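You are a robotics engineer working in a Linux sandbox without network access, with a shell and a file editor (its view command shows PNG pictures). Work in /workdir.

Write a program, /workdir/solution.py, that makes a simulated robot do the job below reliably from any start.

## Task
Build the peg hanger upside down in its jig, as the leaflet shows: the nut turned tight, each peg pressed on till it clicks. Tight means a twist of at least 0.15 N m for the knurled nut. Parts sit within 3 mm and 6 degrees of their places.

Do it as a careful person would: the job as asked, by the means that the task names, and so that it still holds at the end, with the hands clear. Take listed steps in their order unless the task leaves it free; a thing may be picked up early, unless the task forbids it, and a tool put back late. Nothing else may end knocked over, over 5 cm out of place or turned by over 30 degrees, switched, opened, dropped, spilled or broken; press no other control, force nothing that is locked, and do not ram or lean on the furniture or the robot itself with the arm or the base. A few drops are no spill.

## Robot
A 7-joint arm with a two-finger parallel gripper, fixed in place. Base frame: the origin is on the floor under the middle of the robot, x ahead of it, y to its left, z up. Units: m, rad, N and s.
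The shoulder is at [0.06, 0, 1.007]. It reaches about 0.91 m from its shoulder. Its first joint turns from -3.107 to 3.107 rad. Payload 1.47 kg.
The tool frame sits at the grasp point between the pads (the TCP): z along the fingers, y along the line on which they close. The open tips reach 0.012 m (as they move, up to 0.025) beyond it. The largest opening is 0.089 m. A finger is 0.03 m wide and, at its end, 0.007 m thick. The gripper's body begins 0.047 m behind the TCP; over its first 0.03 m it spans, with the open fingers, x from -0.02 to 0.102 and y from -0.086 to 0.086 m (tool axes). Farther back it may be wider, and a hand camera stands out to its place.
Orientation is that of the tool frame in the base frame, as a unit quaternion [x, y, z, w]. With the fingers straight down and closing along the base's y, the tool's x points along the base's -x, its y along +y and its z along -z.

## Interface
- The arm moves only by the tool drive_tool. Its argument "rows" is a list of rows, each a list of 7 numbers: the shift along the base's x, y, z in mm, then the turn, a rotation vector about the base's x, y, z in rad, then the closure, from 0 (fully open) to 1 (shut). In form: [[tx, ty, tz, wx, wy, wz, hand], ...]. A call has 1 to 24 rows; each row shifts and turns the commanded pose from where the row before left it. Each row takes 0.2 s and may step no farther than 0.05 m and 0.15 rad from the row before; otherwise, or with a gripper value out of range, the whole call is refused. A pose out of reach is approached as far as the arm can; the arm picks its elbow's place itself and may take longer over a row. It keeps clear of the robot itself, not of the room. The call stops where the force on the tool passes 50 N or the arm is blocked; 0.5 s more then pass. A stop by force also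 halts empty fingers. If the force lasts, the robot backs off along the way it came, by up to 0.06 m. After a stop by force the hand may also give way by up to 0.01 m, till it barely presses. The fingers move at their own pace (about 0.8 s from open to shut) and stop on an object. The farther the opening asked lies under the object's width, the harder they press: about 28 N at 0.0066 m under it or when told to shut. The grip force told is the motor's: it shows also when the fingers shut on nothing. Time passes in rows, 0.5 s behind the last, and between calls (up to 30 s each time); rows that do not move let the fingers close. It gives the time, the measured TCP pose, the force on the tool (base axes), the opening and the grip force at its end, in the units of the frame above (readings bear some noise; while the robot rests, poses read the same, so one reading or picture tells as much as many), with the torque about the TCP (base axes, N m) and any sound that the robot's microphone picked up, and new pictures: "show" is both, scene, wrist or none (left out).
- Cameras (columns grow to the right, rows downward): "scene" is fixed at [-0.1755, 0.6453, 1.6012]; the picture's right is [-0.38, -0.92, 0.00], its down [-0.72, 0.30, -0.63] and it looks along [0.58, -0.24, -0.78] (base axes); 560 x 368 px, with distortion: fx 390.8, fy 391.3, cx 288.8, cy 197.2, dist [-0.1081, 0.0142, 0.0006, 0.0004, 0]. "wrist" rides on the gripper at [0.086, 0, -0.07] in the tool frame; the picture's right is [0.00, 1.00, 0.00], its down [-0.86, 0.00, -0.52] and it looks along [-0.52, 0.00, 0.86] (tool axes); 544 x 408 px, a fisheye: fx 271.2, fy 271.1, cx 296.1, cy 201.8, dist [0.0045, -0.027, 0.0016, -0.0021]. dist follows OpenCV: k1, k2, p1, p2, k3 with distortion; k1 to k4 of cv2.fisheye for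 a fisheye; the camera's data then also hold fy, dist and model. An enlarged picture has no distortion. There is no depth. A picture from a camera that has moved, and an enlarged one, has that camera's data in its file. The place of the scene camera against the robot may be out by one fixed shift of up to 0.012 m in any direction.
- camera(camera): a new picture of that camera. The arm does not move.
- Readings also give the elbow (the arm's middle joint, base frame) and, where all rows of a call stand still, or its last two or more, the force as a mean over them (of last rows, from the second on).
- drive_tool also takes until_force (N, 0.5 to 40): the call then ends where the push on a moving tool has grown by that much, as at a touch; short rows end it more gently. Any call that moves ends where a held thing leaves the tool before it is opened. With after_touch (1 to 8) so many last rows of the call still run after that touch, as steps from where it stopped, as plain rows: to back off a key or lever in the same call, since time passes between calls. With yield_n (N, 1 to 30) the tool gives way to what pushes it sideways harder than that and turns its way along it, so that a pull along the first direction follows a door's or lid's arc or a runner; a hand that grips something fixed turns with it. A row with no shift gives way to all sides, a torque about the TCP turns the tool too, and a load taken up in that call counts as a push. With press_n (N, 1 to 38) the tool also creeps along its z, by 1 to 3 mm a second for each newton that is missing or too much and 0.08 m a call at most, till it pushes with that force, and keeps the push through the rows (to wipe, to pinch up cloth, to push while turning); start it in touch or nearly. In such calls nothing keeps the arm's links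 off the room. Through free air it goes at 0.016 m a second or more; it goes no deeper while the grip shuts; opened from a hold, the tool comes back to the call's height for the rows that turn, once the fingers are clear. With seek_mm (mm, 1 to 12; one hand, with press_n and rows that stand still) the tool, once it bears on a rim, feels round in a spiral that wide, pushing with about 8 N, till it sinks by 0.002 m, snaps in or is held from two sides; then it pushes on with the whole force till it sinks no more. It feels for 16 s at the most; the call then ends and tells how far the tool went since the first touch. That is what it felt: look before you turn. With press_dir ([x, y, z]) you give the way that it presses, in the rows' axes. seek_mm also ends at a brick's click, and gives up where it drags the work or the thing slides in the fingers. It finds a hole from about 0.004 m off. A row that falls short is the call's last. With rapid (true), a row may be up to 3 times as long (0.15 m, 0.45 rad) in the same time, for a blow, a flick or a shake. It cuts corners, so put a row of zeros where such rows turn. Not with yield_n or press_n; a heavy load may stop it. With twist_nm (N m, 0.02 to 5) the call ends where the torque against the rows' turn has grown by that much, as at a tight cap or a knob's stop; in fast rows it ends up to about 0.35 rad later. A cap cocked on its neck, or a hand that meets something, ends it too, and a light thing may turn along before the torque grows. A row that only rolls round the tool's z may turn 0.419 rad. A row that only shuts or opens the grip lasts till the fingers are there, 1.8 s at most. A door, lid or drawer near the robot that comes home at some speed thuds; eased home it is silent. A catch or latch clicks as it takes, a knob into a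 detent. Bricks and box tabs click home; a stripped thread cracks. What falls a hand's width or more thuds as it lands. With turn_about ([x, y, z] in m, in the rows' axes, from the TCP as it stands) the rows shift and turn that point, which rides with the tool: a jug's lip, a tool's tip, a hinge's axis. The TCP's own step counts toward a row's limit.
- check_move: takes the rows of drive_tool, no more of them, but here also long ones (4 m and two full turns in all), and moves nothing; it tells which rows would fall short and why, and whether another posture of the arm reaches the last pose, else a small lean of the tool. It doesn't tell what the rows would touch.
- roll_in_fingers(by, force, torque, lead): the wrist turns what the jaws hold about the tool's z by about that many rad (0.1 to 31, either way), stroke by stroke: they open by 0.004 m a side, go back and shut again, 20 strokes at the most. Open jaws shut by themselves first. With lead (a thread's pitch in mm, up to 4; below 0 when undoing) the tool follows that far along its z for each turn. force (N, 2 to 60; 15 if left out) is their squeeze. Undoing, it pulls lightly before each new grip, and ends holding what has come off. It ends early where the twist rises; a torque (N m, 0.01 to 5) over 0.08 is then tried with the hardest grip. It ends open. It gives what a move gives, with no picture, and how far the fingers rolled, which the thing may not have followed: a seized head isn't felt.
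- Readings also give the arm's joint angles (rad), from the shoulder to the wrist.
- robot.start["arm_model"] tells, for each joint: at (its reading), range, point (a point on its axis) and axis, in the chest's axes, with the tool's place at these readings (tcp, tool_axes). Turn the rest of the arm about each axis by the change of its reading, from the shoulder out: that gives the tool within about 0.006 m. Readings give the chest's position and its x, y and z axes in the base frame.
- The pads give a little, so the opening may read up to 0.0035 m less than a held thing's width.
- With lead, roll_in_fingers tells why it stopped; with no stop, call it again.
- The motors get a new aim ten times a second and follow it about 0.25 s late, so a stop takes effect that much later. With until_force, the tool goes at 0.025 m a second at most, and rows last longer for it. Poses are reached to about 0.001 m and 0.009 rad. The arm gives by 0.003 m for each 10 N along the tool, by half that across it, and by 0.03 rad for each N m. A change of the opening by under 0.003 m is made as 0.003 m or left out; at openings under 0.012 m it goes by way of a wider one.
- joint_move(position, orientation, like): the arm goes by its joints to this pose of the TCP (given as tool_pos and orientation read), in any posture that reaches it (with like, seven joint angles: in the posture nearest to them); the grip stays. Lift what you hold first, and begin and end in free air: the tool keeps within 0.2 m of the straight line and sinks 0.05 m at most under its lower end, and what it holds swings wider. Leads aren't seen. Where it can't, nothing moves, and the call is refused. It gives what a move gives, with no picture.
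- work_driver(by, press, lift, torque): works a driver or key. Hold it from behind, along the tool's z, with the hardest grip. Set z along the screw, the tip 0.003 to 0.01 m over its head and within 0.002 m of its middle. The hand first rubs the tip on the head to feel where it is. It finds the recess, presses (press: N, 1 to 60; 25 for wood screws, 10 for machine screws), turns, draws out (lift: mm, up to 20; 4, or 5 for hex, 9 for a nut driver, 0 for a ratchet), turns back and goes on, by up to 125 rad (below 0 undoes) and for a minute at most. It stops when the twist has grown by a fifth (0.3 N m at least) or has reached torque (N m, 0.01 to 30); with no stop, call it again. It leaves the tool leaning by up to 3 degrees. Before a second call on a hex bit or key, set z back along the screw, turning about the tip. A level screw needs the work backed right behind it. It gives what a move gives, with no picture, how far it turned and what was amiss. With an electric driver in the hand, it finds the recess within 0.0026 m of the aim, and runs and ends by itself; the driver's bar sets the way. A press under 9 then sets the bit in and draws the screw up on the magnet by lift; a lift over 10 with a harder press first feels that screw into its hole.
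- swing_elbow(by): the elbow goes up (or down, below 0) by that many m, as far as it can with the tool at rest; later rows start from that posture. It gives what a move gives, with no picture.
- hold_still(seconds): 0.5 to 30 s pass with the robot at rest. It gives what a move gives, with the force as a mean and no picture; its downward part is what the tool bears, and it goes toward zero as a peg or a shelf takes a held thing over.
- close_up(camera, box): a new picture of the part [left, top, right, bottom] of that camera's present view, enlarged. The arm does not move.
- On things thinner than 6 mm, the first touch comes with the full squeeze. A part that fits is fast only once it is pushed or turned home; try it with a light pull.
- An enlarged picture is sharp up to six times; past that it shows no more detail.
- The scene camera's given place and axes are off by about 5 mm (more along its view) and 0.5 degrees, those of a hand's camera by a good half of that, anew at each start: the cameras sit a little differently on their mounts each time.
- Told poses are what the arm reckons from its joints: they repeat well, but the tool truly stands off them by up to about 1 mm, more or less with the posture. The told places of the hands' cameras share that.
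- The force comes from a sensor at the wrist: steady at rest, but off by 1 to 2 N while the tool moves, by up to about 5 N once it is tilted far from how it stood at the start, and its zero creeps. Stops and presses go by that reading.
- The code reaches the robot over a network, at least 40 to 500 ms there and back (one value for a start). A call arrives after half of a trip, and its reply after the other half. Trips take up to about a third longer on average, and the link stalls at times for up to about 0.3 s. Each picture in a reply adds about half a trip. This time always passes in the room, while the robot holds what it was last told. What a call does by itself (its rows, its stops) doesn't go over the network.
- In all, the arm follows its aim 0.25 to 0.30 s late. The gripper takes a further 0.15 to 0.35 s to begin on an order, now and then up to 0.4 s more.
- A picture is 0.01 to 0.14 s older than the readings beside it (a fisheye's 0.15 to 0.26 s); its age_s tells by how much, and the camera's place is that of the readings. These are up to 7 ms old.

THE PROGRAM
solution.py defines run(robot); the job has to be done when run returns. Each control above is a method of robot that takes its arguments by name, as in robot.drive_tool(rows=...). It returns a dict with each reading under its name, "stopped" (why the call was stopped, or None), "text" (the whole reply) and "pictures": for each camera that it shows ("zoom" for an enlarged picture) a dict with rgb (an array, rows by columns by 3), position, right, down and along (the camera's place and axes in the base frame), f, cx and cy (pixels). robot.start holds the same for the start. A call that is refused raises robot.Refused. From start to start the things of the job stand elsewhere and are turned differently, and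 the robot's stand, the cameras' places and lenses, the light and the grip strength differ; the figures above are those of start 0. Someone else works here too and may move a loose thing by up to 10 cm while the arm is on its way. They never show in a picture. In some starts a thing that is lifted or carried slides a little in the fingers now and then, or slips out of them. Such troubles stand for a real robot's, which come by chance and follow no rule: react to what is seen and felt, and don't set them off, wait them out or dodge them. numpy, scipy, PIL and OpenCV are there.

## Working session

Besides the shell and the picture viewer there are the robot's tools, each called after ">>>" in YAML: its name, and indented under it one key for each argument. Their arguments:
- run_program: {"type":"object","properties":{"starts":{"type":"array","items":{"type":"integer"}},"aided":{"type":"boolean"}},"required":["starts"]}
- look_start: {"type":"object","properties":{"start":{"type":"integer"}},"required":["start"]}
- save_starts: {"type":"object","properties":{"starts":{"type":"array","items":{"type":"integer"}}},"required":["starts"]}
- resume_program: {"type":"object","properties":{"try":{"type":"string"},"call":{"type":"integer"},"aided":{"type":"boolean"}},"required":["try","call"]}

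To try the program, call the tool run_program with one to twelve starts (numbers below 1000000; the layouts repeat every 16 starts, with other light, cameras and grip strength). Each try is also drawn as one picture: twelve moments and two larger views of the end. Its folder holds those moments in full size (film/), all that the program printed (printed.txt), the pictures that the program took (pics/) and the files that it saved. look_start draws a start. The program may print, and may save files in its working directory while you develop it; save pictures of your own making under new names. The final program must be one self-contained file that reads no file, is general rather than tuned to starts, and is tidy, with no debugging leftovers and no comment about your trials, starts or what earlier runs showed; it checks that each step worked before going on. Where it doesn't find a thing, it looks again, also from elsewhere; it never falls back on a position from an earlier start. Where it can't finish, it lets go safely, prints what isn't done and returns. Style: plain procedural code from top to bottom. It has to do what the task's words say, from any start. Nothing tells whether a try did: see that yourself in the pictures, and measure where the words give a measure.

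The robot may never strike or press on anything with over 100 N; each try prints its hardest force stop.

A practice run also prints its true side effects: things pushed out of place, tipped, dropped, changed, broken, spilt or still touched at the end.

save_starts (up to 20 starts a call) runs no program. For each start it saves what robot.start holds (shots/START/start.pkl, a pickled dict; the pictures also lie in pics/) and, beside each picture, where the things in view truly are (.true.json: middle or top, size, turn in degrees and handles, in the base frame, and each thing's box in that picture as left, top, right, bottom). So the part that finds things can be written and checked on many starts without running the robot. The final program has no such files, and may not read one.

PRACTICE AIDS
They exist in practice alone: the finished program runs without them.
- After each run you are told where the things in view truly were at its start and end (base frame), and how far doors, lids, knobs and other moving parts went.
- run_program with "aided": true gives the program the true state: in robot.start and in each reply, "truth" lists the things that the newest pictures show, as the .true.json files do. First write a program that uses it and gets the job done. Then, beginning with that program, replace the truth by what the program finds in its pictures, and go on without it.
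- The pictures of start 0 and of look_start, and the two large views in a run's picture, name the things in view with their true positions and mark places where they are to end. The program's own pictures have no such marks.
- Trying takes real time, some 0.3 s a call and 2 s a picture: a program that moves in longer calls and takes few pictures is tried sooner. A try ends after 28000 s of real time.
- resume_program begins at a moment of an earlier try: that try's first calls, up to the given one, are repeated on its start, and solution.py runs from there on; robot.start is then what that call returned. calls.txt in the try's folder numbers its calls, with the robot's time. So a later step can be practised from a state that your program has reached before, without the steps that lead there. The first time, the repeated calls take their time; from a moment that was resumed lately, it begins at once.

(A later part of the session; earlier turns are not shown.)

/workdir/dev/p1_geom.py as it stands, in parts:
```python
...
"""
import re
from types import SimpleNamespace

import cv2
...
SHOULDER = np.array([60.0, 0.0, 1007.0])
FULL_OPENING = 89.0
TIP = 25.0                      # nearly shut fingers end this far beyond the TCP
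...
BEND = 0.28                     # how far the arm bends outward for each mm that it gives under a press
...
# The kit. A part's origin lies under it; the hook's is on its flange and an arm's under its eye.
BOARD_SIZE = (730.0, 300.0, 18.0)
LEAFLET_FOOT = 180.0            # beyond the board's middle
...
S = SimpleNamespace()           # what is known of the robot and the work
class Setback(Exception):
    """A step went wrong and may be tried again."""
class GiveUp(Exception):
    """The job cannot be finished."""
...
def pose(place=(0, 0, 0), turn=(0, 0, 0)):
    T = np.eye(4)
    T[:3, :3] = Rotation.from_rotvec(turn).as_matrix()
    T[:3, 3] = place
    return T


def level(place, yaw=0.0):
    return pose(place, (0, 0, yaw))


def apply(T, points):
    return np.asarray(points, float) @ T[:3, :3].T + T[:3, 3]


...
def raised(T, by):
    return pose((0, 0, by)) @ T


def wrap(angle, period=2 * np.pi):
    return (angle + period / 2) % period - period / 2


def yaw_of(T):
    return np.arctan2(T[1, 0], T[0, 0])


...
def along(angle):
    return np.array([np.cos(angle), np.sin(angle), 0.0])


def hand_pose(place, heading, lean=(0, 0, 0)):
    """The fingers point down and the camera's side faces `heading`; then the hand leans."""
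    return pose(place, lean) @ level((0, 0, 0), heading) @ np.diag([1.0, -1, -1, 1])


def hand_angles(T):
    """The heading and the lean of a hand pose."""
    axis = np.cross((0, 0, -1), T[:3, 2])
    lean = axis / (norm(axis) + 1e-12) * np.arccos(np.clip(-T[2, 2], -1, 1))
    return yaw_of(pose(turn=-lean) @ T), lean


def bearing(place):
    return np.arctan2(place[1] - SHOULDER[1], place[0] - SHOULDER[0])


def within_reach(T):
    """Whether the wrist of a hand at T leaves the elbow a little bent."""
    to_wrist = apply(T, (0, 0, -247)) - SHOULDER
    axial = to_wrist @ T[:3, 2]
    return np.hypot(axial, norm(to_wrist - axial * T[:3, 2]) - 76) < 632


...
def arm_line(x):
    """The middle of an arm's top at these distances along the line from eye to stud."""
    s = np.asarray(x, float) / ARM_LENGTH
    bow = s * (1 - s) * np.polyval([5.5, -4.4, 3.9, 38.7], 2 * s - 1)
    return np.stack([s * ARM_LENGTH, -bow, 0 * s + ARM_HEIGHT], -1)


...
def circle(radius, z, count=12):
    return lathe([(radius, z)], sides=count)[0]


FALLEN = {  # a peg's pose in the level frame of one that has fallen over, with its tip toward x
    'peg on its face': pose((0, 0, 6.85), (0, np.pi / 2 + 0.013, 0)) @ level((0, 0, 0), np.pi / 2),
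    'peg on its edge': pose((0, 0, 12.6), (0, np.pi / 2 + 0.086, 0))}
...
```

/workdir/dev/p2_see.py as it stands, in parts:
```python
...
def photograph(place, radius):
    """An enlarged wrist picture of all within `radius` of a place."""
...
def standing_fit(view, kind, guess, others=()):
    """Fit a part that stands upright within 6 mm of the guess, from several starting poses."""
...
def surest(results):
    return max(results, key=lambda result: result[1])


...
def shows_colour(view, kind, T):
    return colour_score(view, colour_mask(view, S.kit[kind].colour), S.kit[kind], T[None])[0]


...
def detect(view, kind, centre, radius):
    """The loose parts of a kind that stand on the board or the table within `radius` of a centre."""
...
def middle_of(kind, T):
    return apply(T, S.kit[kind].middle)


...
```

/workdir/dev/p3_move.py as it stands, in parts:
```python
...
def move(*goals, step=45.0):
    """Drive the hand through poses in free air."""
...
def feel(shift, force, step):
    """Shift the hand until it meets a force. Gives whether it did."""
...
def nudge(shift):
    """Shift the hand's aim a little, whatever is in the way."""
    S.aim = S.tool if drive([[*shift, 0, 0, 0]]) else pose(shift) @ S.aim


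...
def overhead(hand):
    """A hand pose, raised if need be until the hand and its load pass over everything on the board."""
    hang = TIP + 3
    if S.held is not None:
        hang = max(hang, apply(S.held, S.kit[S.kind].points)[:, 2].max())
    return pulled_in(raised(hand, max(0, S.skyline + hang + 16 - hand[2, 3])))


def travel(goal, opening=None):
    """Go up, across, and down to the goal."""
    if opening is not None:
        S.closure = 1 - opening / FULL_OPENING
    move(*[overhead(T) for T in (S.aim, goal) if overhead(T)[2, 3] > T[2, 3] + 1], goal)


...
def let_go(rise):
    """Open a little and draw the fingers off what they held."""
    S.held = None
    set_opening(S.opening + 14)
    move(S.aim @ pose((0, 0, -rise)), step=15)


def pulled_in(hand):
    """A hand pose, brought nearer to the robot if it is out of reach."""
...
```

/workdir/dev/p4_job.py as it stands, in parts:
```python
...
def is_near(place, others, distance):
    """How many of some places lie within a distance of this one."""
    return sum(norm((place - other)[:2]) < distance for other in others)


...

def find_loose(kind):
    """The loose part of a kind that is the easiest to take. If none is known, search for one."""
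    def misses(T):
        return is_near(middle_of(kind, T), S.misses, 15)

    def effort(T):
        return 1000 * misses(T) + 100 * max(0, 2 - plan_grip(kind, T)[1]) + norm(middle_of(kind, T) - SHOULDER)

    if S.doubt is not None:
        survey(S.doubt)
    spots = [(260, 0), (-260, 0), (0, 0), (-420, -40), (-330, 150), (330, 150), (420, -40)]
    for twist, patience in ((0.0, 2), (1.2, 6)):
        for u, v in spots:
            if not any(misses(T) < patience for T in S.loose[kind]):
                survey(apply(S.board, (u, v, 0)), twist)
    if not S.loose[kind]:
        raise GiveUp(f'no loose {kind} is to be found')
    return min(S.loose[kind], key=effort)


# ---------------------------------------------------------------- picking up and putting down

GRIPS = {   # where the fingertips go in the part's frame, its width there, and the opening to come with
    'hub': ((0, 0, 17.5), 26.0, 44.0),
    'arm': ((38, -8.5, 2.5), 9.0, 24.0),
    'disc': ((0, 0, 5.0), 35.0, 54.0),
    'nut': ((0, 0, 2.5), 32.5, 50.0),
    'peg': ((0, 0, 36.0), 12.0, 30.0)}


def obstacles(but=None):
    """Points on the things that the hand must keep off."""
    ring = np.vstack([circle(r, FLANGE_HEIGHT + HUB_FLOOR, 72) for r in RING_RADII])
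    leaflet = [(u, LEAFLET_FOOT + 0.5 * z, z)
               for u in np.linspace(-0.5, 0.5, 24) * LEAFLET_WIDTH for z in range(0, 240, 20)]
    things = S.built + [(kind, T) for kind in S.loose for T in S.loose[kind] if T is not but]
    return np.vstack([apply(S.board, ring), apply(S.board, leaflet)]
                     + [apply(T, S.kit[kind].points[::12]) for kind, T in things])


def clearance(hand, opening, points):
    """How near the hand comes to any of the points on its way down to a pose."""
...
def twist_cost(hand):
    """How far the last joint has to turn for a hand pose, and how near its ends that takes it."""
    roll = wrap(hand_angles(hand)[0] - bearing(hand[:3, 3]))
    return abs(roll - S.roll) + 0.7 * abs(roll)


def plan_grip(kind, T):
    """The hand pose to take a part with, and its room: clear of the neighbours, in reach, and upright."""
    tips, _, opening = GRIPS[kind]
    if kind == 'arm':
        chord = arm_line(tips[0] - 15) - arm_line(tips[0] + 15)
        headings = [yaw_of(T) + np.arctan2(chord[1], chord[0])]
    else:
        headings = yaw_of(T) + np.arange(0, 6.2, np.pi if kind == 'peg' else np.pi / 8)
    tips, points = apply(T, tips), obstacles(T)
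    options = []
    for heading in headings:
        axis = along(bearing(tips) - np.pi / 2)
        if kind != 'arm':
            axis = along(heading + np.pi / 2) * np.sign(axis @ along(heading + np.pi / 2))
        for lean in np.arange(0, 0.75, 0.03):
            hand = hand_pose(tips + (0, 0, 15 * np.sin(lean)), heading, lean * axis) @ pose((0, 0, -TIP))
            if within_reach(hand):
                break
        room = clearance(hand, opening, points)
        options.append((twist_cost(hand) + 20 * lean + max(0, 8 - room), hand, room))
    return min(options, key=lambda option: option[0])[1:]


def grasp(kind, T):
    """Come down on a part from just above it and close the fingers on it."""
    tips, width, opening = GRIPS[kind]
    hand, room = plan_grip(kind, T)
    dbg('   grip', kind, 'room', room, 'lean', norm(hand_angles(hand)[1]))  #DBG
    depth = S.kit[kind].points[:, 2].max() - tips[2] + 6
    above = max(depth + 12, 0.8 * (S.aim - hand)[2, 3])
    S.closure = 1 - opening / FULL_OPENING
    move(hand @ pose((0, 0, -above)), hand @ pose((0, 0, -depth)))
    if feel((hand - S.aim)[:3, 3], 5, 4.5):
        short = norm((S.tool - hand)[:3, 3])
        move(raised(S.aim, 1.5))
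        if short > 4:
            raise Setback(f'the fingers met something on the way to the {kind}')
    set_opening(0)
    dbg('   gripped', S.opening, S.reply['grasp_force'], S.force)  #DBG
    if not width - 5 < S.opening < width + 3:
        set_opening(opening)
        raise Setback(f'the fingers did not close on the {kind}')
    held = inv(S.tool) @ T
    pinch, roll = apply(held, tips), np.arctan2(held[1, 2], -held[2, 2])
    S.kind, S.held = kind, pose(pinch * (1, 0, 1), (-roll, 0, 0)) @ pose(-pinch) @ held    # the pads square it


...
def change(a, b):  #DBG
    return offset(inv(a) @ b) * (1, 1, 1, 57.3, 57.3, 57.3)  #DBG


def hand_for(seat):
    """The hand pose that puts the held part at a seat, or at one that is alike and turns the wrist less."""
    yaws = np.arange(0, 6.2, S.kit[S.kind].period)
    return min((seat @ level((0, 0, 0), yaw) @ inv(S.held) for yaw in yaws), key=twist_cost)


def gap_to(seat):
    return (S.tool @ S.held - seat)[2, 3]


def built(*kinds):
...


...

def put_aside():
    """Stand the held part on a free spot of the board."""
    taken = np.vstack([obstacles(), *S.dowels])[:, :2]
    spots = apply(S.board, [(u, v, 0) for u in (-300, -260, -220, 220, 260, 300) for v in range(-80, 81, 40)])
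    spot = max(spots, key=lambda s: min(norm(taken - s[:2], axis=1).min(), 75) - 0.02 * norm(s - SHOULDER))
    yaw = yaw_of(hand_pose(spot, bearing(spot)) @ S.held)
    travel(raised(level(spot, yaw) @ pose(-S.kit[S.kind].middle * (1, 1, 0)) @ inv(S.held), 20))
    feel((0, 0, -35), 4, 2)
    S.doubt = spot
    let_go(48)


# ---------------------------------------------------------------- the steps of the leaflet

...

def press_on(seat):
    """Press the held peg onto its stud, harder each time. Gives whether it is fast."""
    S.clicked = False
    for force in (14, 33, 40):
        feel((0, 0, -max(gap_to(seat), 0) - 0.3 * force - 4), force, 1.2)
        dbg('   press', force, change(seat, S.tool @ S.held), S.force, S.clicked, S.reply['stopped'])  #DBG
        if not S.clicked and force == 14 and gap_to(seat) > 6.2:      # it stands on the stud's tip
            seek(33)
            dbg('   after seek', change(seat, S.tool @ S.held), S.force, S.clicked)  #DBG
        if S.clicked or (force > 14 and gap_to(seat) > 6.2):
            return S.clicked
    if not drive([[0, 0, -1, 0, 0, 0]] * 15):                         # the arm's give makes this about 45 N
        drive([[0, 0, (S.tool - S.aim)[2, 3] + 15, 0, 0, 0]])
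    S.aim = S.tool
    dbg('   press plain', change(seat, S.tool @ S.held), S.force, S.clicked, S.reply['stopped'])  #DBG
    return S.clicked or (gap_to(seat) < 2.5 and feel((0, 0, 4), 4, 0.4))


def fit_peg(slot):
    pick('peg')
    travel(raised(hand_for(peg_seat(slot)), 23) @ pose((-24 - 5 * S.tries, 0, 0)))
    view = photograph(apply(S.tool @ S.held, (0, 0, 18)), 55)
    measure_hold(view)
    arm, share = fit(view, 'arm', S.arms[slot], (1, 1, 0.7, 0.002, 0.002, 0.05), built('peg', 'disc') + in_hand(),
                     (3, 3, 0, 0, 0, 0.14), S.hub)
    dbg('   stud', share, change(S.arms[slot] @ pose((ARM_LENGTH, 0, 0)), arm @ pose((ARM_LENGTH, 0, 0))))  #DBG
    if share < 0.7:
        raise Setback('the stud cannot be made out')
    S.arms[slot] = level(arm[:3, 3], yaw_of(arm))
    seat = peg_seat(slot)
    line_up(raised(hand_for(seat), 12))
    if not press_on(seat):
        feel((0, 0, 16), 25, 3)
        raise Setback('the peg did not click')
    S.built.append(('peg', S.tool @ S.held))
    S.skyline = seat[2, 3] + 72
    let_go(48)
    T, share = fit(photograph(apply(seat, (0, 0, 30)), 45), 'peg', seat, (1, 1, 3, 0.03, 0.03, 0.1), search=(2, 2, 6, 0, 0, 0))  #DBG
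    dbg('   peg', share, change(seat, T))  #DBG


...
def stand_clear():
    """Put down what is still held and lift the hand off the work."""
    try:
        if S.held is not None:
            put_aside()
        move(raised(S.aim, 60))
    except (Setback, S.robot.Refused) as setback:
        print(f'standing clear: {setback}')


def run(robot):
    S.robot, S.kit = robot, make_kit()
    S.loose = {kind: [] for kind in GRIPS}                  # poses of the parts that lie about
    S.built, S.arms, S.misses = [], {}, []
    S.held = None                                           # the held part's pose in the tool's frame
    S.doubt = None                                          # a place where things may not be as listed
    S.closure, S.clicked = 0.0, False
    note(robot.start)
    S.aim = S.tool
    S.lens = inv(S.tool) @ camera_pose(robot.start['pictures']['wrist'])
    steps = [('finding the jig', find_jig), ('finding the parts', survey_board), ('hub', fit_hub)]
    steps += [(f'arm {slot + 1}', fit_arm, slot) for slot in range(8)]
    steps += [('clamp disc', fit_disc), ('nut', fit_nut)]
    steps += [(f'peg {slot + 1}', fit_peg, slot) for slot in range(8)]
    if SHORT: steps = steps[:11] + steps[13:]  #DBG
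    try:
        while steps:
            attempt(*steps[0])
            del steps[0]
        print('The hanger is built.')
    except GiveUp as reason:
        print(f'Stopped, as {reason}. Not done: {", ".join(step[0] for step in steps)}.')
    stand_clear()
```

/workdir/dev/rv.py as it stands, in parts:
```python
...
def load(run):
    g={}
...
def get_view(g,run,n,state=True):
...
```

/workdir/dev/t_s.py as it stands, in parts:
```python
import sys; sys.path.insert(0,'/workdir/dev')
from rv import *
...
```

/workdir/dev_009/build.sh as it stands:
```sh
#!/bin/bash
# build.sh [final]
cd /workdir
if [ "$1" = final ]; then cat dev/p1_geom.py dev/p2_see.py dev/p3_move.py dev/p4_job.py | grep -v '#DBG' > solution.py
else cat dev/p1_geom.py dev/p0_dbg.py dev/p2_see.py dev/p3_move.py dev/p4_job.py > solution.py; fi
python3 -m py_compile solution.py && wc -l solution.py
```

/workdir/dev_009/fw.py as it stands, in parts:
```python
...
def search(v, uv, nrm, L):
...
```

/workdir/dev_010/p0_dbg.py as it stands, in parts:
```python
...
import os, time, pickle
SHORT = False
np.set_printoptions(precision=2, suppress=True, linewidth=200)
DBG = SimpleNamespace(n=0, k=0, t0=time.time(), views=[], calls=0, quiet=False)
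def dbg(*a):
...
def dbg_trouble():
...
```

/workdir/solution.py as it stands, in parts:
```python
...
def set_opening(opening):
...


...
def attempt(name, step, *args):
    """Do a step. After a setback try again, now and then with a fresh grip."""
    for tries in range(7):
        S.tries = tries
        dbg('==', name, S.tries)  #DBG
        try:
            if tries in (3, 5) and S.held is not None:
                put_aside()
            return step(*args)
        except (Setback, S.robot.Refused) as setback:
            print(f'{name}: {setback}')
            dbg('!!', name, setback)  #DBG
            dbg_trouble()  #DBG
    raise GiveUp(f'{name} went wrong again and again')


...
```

View /workdir/pics/a.png

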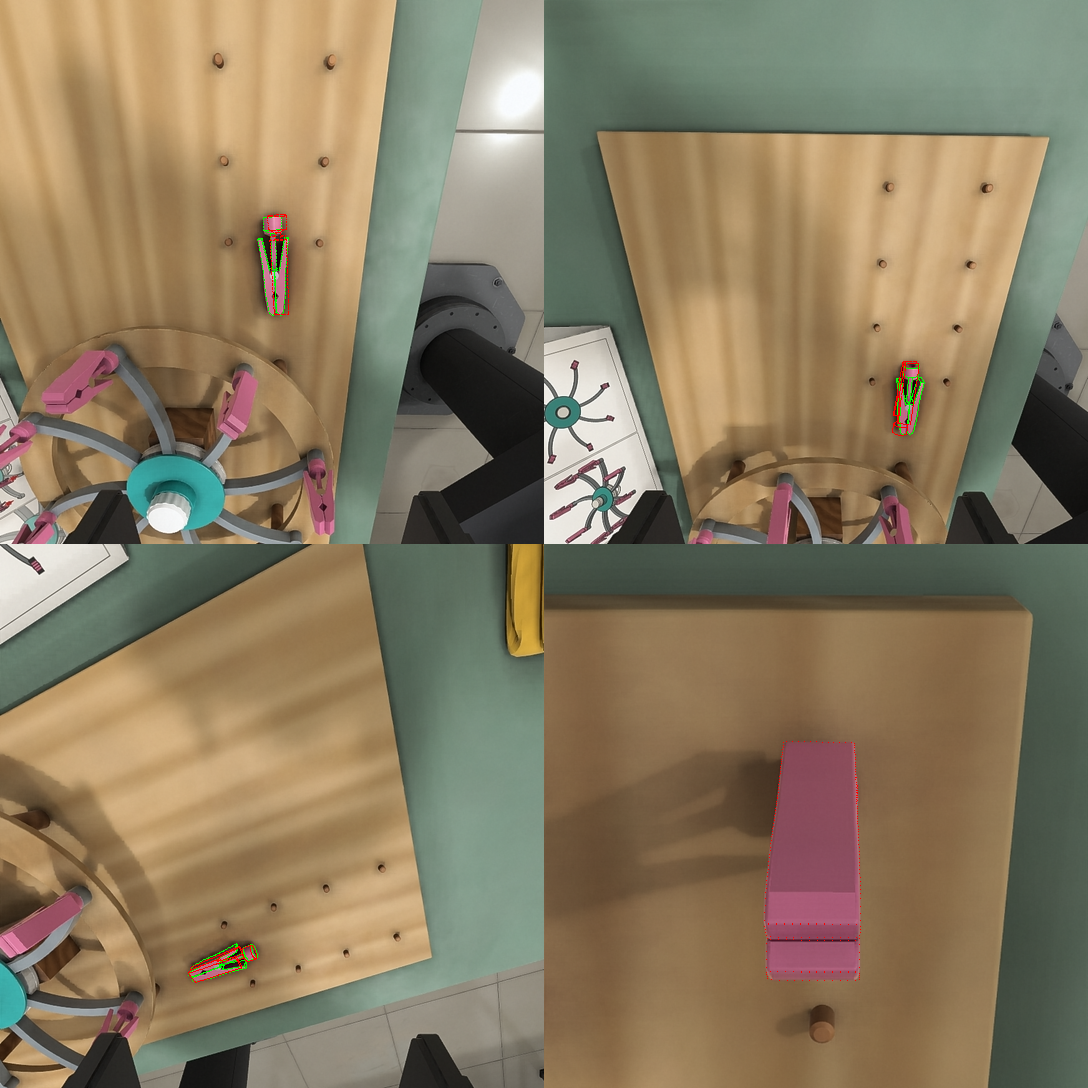

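```bash
cd /workdir && cat > dev/sub.py <<'E'
p1,p2,p3,p4=[f'/workdir/dev/{n}.py' for n in ('p1_geom','p2_see','p3_move','p4_job')]
def sub(path, old, new):
    s=open(path).read()
    assert s.count(old)==1, (path, old, s.count(old))
    open(path,'w').write(s.replace(old,new))
def swap(path, name, new):
    """replace a whole top-level function"""
    import re
    s=open(path).read()
    m=re.search(r'^def '+name+r'\(.*?(?=^\S|\Z)(?<=\n)', s.replace('\ndef '+name+'(', '\ndef '+name+'(',1), re.S|re.M)
    i=s.index('def '+name+'(') if s.startswith('def '+name+'(') else s.index('\ndef '+name+'(')+1
    j=re.search(r'\n\n\n(?=\S)|\Z', s[i:]).start()+i
    tail=s[j:] if s[j:] else '\n'
    open(path,'w').write(s[:i]+new.strip('\n')+tail)
E
python3 - <<'E'
import sys; sys.path.insert(0,'/workdir/dev')
from sub import *
swap(p4,'survey','''
def survey(place, twist=0.0, kinds=PARTS):
    """Look down on the board round a place and bring the list of loose parts there up to date."""
    centre = np.r_[place[:2], S.board[2, 3]]
    out = bearing(centre)
    heading = out + wrap(yaw_of(S.board) + twist - out, np.pi)
    move(overhead(S.aim))
    travel(pulled_in(hand_pose(centre + (0, 0, 240) - 25 * along(heading), heading)), FULL_OPENING)
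    view = photograph(centre, 185)
    for kind, known in S.loose.items():
        found = detect(view, kind, centre, 170) if kind in kinds else []
        seen = [middle_of(kind, T) for T in found]
        S.loose[kind] = found + [T for T in known if not is_near(middle_of(kind, T), [centre], 130)
                                 and not is_near(middle_of(kind, T), seen, 15)]
        if found: dbg('survey', kind, len(found), [(*np.round(middle_of(kind, T)[:2]).tolist(), round(np.degrees(yaw_of(T)))) for T in found])  #DBG
    S.doubt = None
''')
swap(p4,'find_loose','''
def find_loose(kind):
    """The form and pose of the loose part of a kind that is the easiest to take. Search if none is known."""
    forms = (kind, *FALLEN) if kind == 'peg' else (kind,)

    def known():
        return [(form, T) for form in forms for T in S.loose[form]]

    def misses(form, T):
        return is_near(middle_of(form, T), S.misses[form], 15)

    def effort(part):
        cramped = max(0, 2 - plan_grip(*part)[1])
        return 1000 * misses(*part) + 500 * (part[0] != kind) + 100 * cramped + norm(middle_of(*part) - SHOULDER)

    if S.doubt is not None:
        survey(S.doubt)
    spots = [(260, 0), (-260, 0), (0, 0), (-420, -40), (-330, 150), (330, 150), (420, -40)]
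    for twist, patience in ((0.0, 1 if kind == 'peg' else 2), (1.2, 4)):
        for u, v in spots:
            if not any(misses(*part) < patience for part in known()):
                survey(apply(S.board, (u, v, 0)), twist, PARTS + forms)
    if not known():
        raise GiveUp(f'no loose {kind} is to be found')
    return min(known(), key=effort)
''')
sub(p4,"""    'peg': ((0, 0, 36.0), 12.0, 30.0)}
""","""    'peg': ((0, 0, 36.0), 12.0, 30.0),
    'peg on its face': ((50, 0, 2.0), 19.0, 33.0),
    'peg on its edge': ((50, 0, 2.5), 12.0, 28.0)}
""")
sub(p1,"""BOARD_SIZE =""","""PARTS = ('hub', 'arm', 'disc', 'nut', 'peg')
BOARD_SIZE =""")
sub(p4,"""    return np.vstack([apply(S.board, ring), apply(S.board, leaflet)]
""","""    return np.vstack([apply(S.board, ring), apply(S.board, leaflet)] + [circle(2.5, 8, 6) + at for at in S.dowels]
""")
swap(p4,'plan_grip','''
def plan_grip(kind, T):
    """The hand pose to take a part with, and its room: clear of the neighbours, in reach, and upright."""
    tips, _, opening = GRIPS[kind]
    if kind == 'arm':
        chord = arm_line(tips[0] - 15) - arm_line(tips[0] + 15)
        headings = [yaw_of(T) + np.arctan2(chord[1], chord[0])]
    else:
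        headings = yaw_of(T) + np.arange(0, 6.2, np.pi if 'peg' in kind else np.pi / 8)
    points, options = obstacles(T), []
    for heading, shift in product(headings, (0, 15, -13) if kind in FALLEN else (0,)):
        place = apply(T, np.add(tips, (shift, 0, 0)))
        axis = along(bearing(place) - np.pi / 2)
        if kind != 'arm':
            axis = along(heading + np.pi / 2) * np.sign(axis @ along(heading + np.pi / 2))
        for lean in np.arange(0, 0.75, 0.03):
            hand = hand_pose(place + (0, 0, 15 * np.sin(lean)), heading, lean * axis) @ pose((0, 0, -TIP))
            if within_reach(hand):
                break
        room = clearance(hand, opening, points)
        options.append((twist_cost(hand) + 20 * lean + max(0, 8 - room) + 0.1 * abs(shift), hand, room))
    return min(options, key=lambda option: option[0])[1:]
''')
sub(p1,"import re\n","import re\nfrom itertools import product\n")
sub(p4,'''def grasp(kind, T):
    """Come down on a part from just above it and close the fingers on it."""
    tips, width, opening = GRIPS[kind]
    hand, room = plan_grip(kind, T)
    dbg('   grip', kind, 'room', room, 'lean', norm(hand_angles(hand)[1]))  #DBG
''','''def grasp(kind, T, hand=None):
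    """Come down on a part from just above it and close the fingers on it."""
    tips, width, opening = GRIPS[kind]
    hand = plan_grip(kind, T)[0] if hand is None else hand
    dbg('   grip', kind, 'room', clearance(hand, opening, obstacles(T)), 'lean', norm(hand_angles(hand)[1]))  #DBG
''')
sub(p4,"if short > 4:","if short > 7:")
swap(p4,'pick','''
def take(kind, old):
    """Look at a loose part from close by, and take it."""
    forms = tuple(FALLEN) if kind in FALLEN else (kind,)
    middle, opening = middle_of(kind, old), GRIPS[kind][2]
    for form in forms:
        S.loose[form] = [T for T in S.loose[form] if not is_near(middle_of(form, T), [middle], 12)]
        S.misses[form].append(middle)
    look = pulled_in(plan_grip(kind, old)[0] @ pose((-35, 0, -48)))
    if clearance(look, opening, obstacles()) < 5:
        look = raised(look, 35)
    S.doubt = middle
    travel(look, opening)
    view = photograph(middle, {'nut': 32, 'peg': 40, 'arm': 62}.get(kind, 54))
    near = [(S.kit[k], T) for k in PARTS for T in S.loose[k] if norm((T - old)[:3, 3]) < 80]
    T, share, kind = surest((*standing_fit(view, form, old, near), form) for form in forms)
    dbg('   close look', kind, share, shows_colour(view, kind, T), change(old, T))  #DBG
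    if share < 0.62 or shows_colour(view, kind, T) < 0.4:
        raise Setback(f'the {kind} is not where it was')
    grasp(kind, T)
    S.doubt = None
    for form in forms:
        S.misses[form].pop()


def free_place(kind, *holds):
    """The level pose on the board that leaves the most room for a part and for each hand that holds it."""
    frame = [(u, v) for u in np.linspace(-1, 1, 40) for v in (-1, 1)]
    frame = np.vstack([frame, np.fliplr(frame)]) * (np.array(BOARD_SIZE[:2]) / 2 + 40)
    beyond = [apply(S.board, np.c_[frame, np.full(len(frame), z)]) for z in (0, 40, 80)]    # things may stand there
    points, model = np.vstack([obstacles(), *beyond]), S.kit[kind]

    def merit(T):
        hands = [T @ inv(held) for held in holds]
        room = min(norm(apply(T, model.on[::2])[:, None, :2] - points[:, :2], axis=2).min(),
                   *(clearance(hand, 50, points) for hand in hands), 40)
        return room + sum(100 * within_reach(raised(hand, 20)) - 2 * twist_cost(hand) for hand in hands)

    spots = product((-290, -255, -220, 220, 255, 290), range(-80, 81, 40), np.arange(0, 6.2, np.pi / 8))
    return max((S.board @ level((u, v, 0), yaw) @ pose(-model.middle * (1, 1, 0)) for u, v, yaw in spots), key=merit)


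def put_aside(*next_holds):
    """Set the held part down on a free spot of the board. Gives its pose there."""
    T = free_place(S.kind, S.held, *next_holds)
    travel(raised(T @ inv(S.held), 20))
    feel((0, 0, -35), 4, 2)
    dbg('   put aside', S.kind, apply(inv(S.board), T[:3, 3]), change(T, S.tool @ S.held), 'hand', hand_angles(S.tool), S.reply['joint angles'])  #DBG
    S.doubt = middle_of(S.kind, T)
    let_go(48)
    return T


def stand_up():
    """Right the fallen peg in the fingers: lay it down, take it again aslant, and lean the other way."""
    form, lean = S.kind, 0.96
    corner = hand_pose(np.add(GRIPS[form][0], (-6, 0, 0)), np.pi, (0, lean, 0))
    slant = corner @ pose((15, 0, -TIP))
    T = put_aside(inv(slant))
    travel(T @ slant @ pose((0, 0, -45)), GRIPS[form][2])
    dbg('   slant', S.reply['joint angles'])  #DBG
    dbg_trouble()  #DBG
    grasp(form, T, T @ slant)
    dbg_trouble()  #DBG
    S.kind, S.held = 'peg', S.held @ FALLEN[form]


def pick(kind):
    """Have a part of a kind in the fingers, upright."""
    for _ in range(3):
        if S.held is None:
            take(*find_loose(kind))
        if S.kind in FALLEN:
            stand_up()
        if kind != 'peg' or S.held[2, 2] < -0.92:
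            return
        put_aside()
    raise Setback(f'the {kind} does not stay upright')
''')
s=open(p4).read()
i=s.index('def put_aside():'); j=s.index('# ---------------------------------------------------------------- the steps')
open(p4,'w').write(s[:i]+s[j:])
swap(p4,'hand_for','''
def hand_for(seat):
    """The hand pose that puts the held part at a seat, or at one that is alike and suits the arm better."""
    hands = [seat @ level((0, 0, 0), yaw) @ inv(S.held) for yaw in np.arange(0, 6.2, S.kit[S.kind].period)]
    return min(hands, key=lambda hand: twist_cost(hand) - 10 * within_reach(hand @ pose((-35, 0, -25))))
''')
swap(p4,'press_on','''
def press_on(seat, limit):
    """Press the held peg onto its stud step by step, giving way to side forces. Gives whether it is fast."""
    S.clicked, unloaded = False, S.force
    down = -2.5 * (BEND * along(bearing(seat[:3, 3])) + (0, 0, 1))
    feel((0, 0, -gap_to(seat) + 3), 3, 1.2)
    for _ in range(16):
        push = S.force - unloaded
        dbg('   press', change(seat, S.tool @ S.held)[:3], push, (S.aim - S.tool)[:3, 3], S.clicked, S.reply['torque'])  #DBG
        if push[2] > (6 if S.clicked else limit) or gap_to(seat) < -4:
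            break
        nudge(down + 0.35 * push * (1, 1, 0))
    nudge((S.tool - S.aim)[:3, 3])
    dbg('   unloaded', change(seat, S.tool @ S.held)[:3], S.force - unloaded, (S.aim - S.tool)[:3, 3], S.clicked)  #DBG
    return S.clicked or (gap_to(seat) < 2.5 and feel((0, 0, 5), 4, 0.5))
''')
sub(p4,"""    if not press_on(seat):
        feel((0, 0, 16), 25, 3)
        raise Setback('the peg did not click')
    S.built.append(('peg', S.tool @ S.held))
    S.skyline = seat[2, 3] + 72
    let_go(48)
""","""    if not press_on(seat, 38 if S.tries else 30):
        move(raised(S.aim, 16), step=4)
        raise Setback('the peg did not click')
    S.built.append(('peg', seat))
    S.skyline = seat[2, 3] + 72
    let_go(48)
""")
sub(p4,"        move(raised(S.aim, 60))","        move(pulled_in(raised(S.aim, 60)))")
sub(p4,"    S.built, S.arms, S.misses = [], {}, []\n","    S.misses = {kind: [] for kind in GRIPS}                 # places where taking one went wrong\n    S.built, S.dowels, S.arms = [], [], {}\n")
sub(p4,"""    steps += [(f'peg {slot + 1}', fit_peg, slot) for slot in range(8)]
    if SHORT: steps = steps[:11] + steps[13:]  #DBG
""","""    steps += [(f'peg {slot + 1}', fit_peg, slot) for slot in (4, 3, 5, 2, 6, 1, 7, 0)]        # the farthest first
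    if SHORT: steps = dbg_steps(steps)  #DBG
""")
E
grep -n "S.misses\|put_aside" dev/*.py
```

```text
dev/p4_job.py:109:        return is_near(middle_of(form, T), S.misses[form], 15)
dev/p4_job.py:217:        S.misses[form].append(middle)
dev/p4_job.py:232:        S.misses[form].pop()
dev/p4_job.py:252:def put_aside(*next_holds):
dev/p4_job.py:268:    T = put_aside(inv(slant))
dev/p4_job.py:286:        put_aside()
dev/p4_job.py:511:                put_aside()
dev/p4_job.py:524:            put_aside()
dev/p4_job.py:533:    S.misses = {kind: [] for kind in GRIPS}                 # places where taking one went wrong
```

```bash
cd /workdir && python3 - <<'E'
import sys; sys.path.insert(0,'/workdir/dev')
from sub import *
sub(p4,'''    """Do a step. After a setback try again, now and then with a fresh grip."""
''','''    """Do a step. After a setback try again, now and then with a fresh grip."""
    count = len(S.built)
''')
sub(p4,'''            dbg_trouble()  #DBG
    raise GiveUp''','''            dbg_trouble()  #DBG
        if len(S.built) > count:                            # the part was in place by then
            return
    raise GiveUp''')
sub(p4,"            return step(*args)\n","            step(*args)\n            return\n")
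s=open('dev/p0_dbg.py').read().replace('SHORT = False','SHORT = True')
s=s.rstrip('\n')+'''
def dbg_drop(edge):
    rng = np.random.default_rng(int(S.reply['time_s'] * 1000))
    S.misses['peg'] = []
    pick('peg')
    move(overhead(S.aim))
    if edge:
        place = apply(S.board, (rng.uniform(220, 280), rng.uniform(20, 60), 0)); h = bearing(place) + rng.uniform(-.7, .7)
        hand = hand_pose(place + (0, 0, 62), h, 0.6 * along(h - np.pi / 2))
        travel(hand)
    else:
        place = apply(S.board, (rng.uniform(210, 260), rng.uniform(-90, -40), 0)); h = bearing(place) + rng.uniform(-1.5, 1.5)
        travel(hand_pose(place + (0, 0, 150), h, 0.25 * along(h + rng.uniform(0, 6.3))))
    S.held = None
    set_opening(40)
    move(S.aim @ pose((0, 0, -40)))
    S.doubt = place
    S.misses['peg'] = [d + (0, 0, 35) for d in S.dowels] * 10
def dbg_steps(steps):
    named = {s[0]: s for s in steps}
    return steps[:3] + [named[f'arm {k + 1}'] for k in (0, 2, 4, 5)] + [named['peg 5'], named['peg 1'], ('drop', dbg_drop, 0), named['peg 6'], ('drop', dbg_drop, 1), named['peg 3']]


'''
open('dev/p0_dbg.py','w').write(s)
E
dev/build.sh && python3 -m pyflakes solution.py 2>&1 | head; cat > dev/t_fp.py <<'E'
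import sys; sys.path.insert(0,'/workdir/dev')
from rv import *
for run,n in (('010_start17',64),('010_start20',55),('010_start24',60),('010_start30',55)):
    g=load(run); S=g['S']; g['DBG'].quiet=2
    v=get_view(g,run,n); globals().update({k:g[k] for k in ('pose','hand_pose','apply','inv','hand_angles','FALLEN','GRIPS','free_place','clearance','obstacles','bearing','within_reach','wrap')})
    for k in FALLEN: S.loose[k]=[]
    S.loose['arm']=[]
    form='peg on its face'
    slant=hand_pose(np.add(GRIPS[form][0],(-6,0,0)),np.pi,(0,.96,0))@pose((15,0,-25))
    for head in (0,np.pi):
        held=inv(hand_pose((50,0,27),head))
        t=time.time(); T=free_place(form,held,inv(slant)); H=T@slant
        print(run,'lay',apply(inv(S.board),T[:3,3]).round(),'roll',wrap(hand_angles(H)[0]-bearing(H[:3,3])).round(2),'room',clearance(H,50,obstacles()).round(),'r',np.hypot(*(H[:2,3]-(60,0))).round(),within_reach(H),round(time.time()-t,1))
    held=inv(slant)@FALLEN[form]
    T=free_place('peg',held); H=T@inv(held)
    print(run,'stand',apply(inv(S.board),T[:3,3]).round(),'roll',wrap(hand_angles(H)[0]-bearing(H[:3,3])).round(2),'room',clearance(H,50,obstacles()).round(),'r',np.hypot(*(H[:2,3]-(60,0))).round(),within_reach(H),'low',apply(H,[(102,0,-47),(110,0,-70),(15,0,25)])[:,2]-S.board[2,3])
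E
python3 dev/t_fp.py
```

```text
1314 solution.py
python3.13: No module named pyflakes
010_start17 lay [-185.   40.    0.] roll -1.84 room 64.0 r 577.0 True 0.7
010_start17 lay [-255.   35.    0.] roll -0.33 room 33.0 r 523.0 True 0.7
010_start17 stand [-255.  -40.    0.] roll -0.33 room 31.0 r 527.0 True low [34.16 48.15 26.54]
010_start20 lay [-255.  115.    0.] roll -0.41 room 31.0 r 683.0 True 0.7
010_start20 lay [-255.   75.    0.] roll -0.43 room 31.0 r 646.0 True 0.7
010_start20 stand [-255.   40.    0.] roll 2.71 room 31.0 r 645.0 True low [34.16 48.15 26.54]
010_start24 lay [-185.   40.    0.] roll -2.11 room 64.0 r 513.0 True 0.6
010_start24 lay [-255.   35.    0.] roll -0.63 room 33.0 r 470.0 True 0.7
010_start24 stand [-255.  -40.    0.] roll -0.63 room 31.0 r 473.0 True low [34.16 48.15 26.54]
010_start30 lay [-185.   40.    0.] roll -1.93 room 64.0 r 469.0 True 0.7
010_start30 lay [-255.   75.    0.] roll -0.4 room 31.0 r 455.0 True 0.7
010_start30 stand [-220.  -40.    0.] roll 0.01 room 31.0 r 409.0 True low [34.16 48.15 26.54]
```

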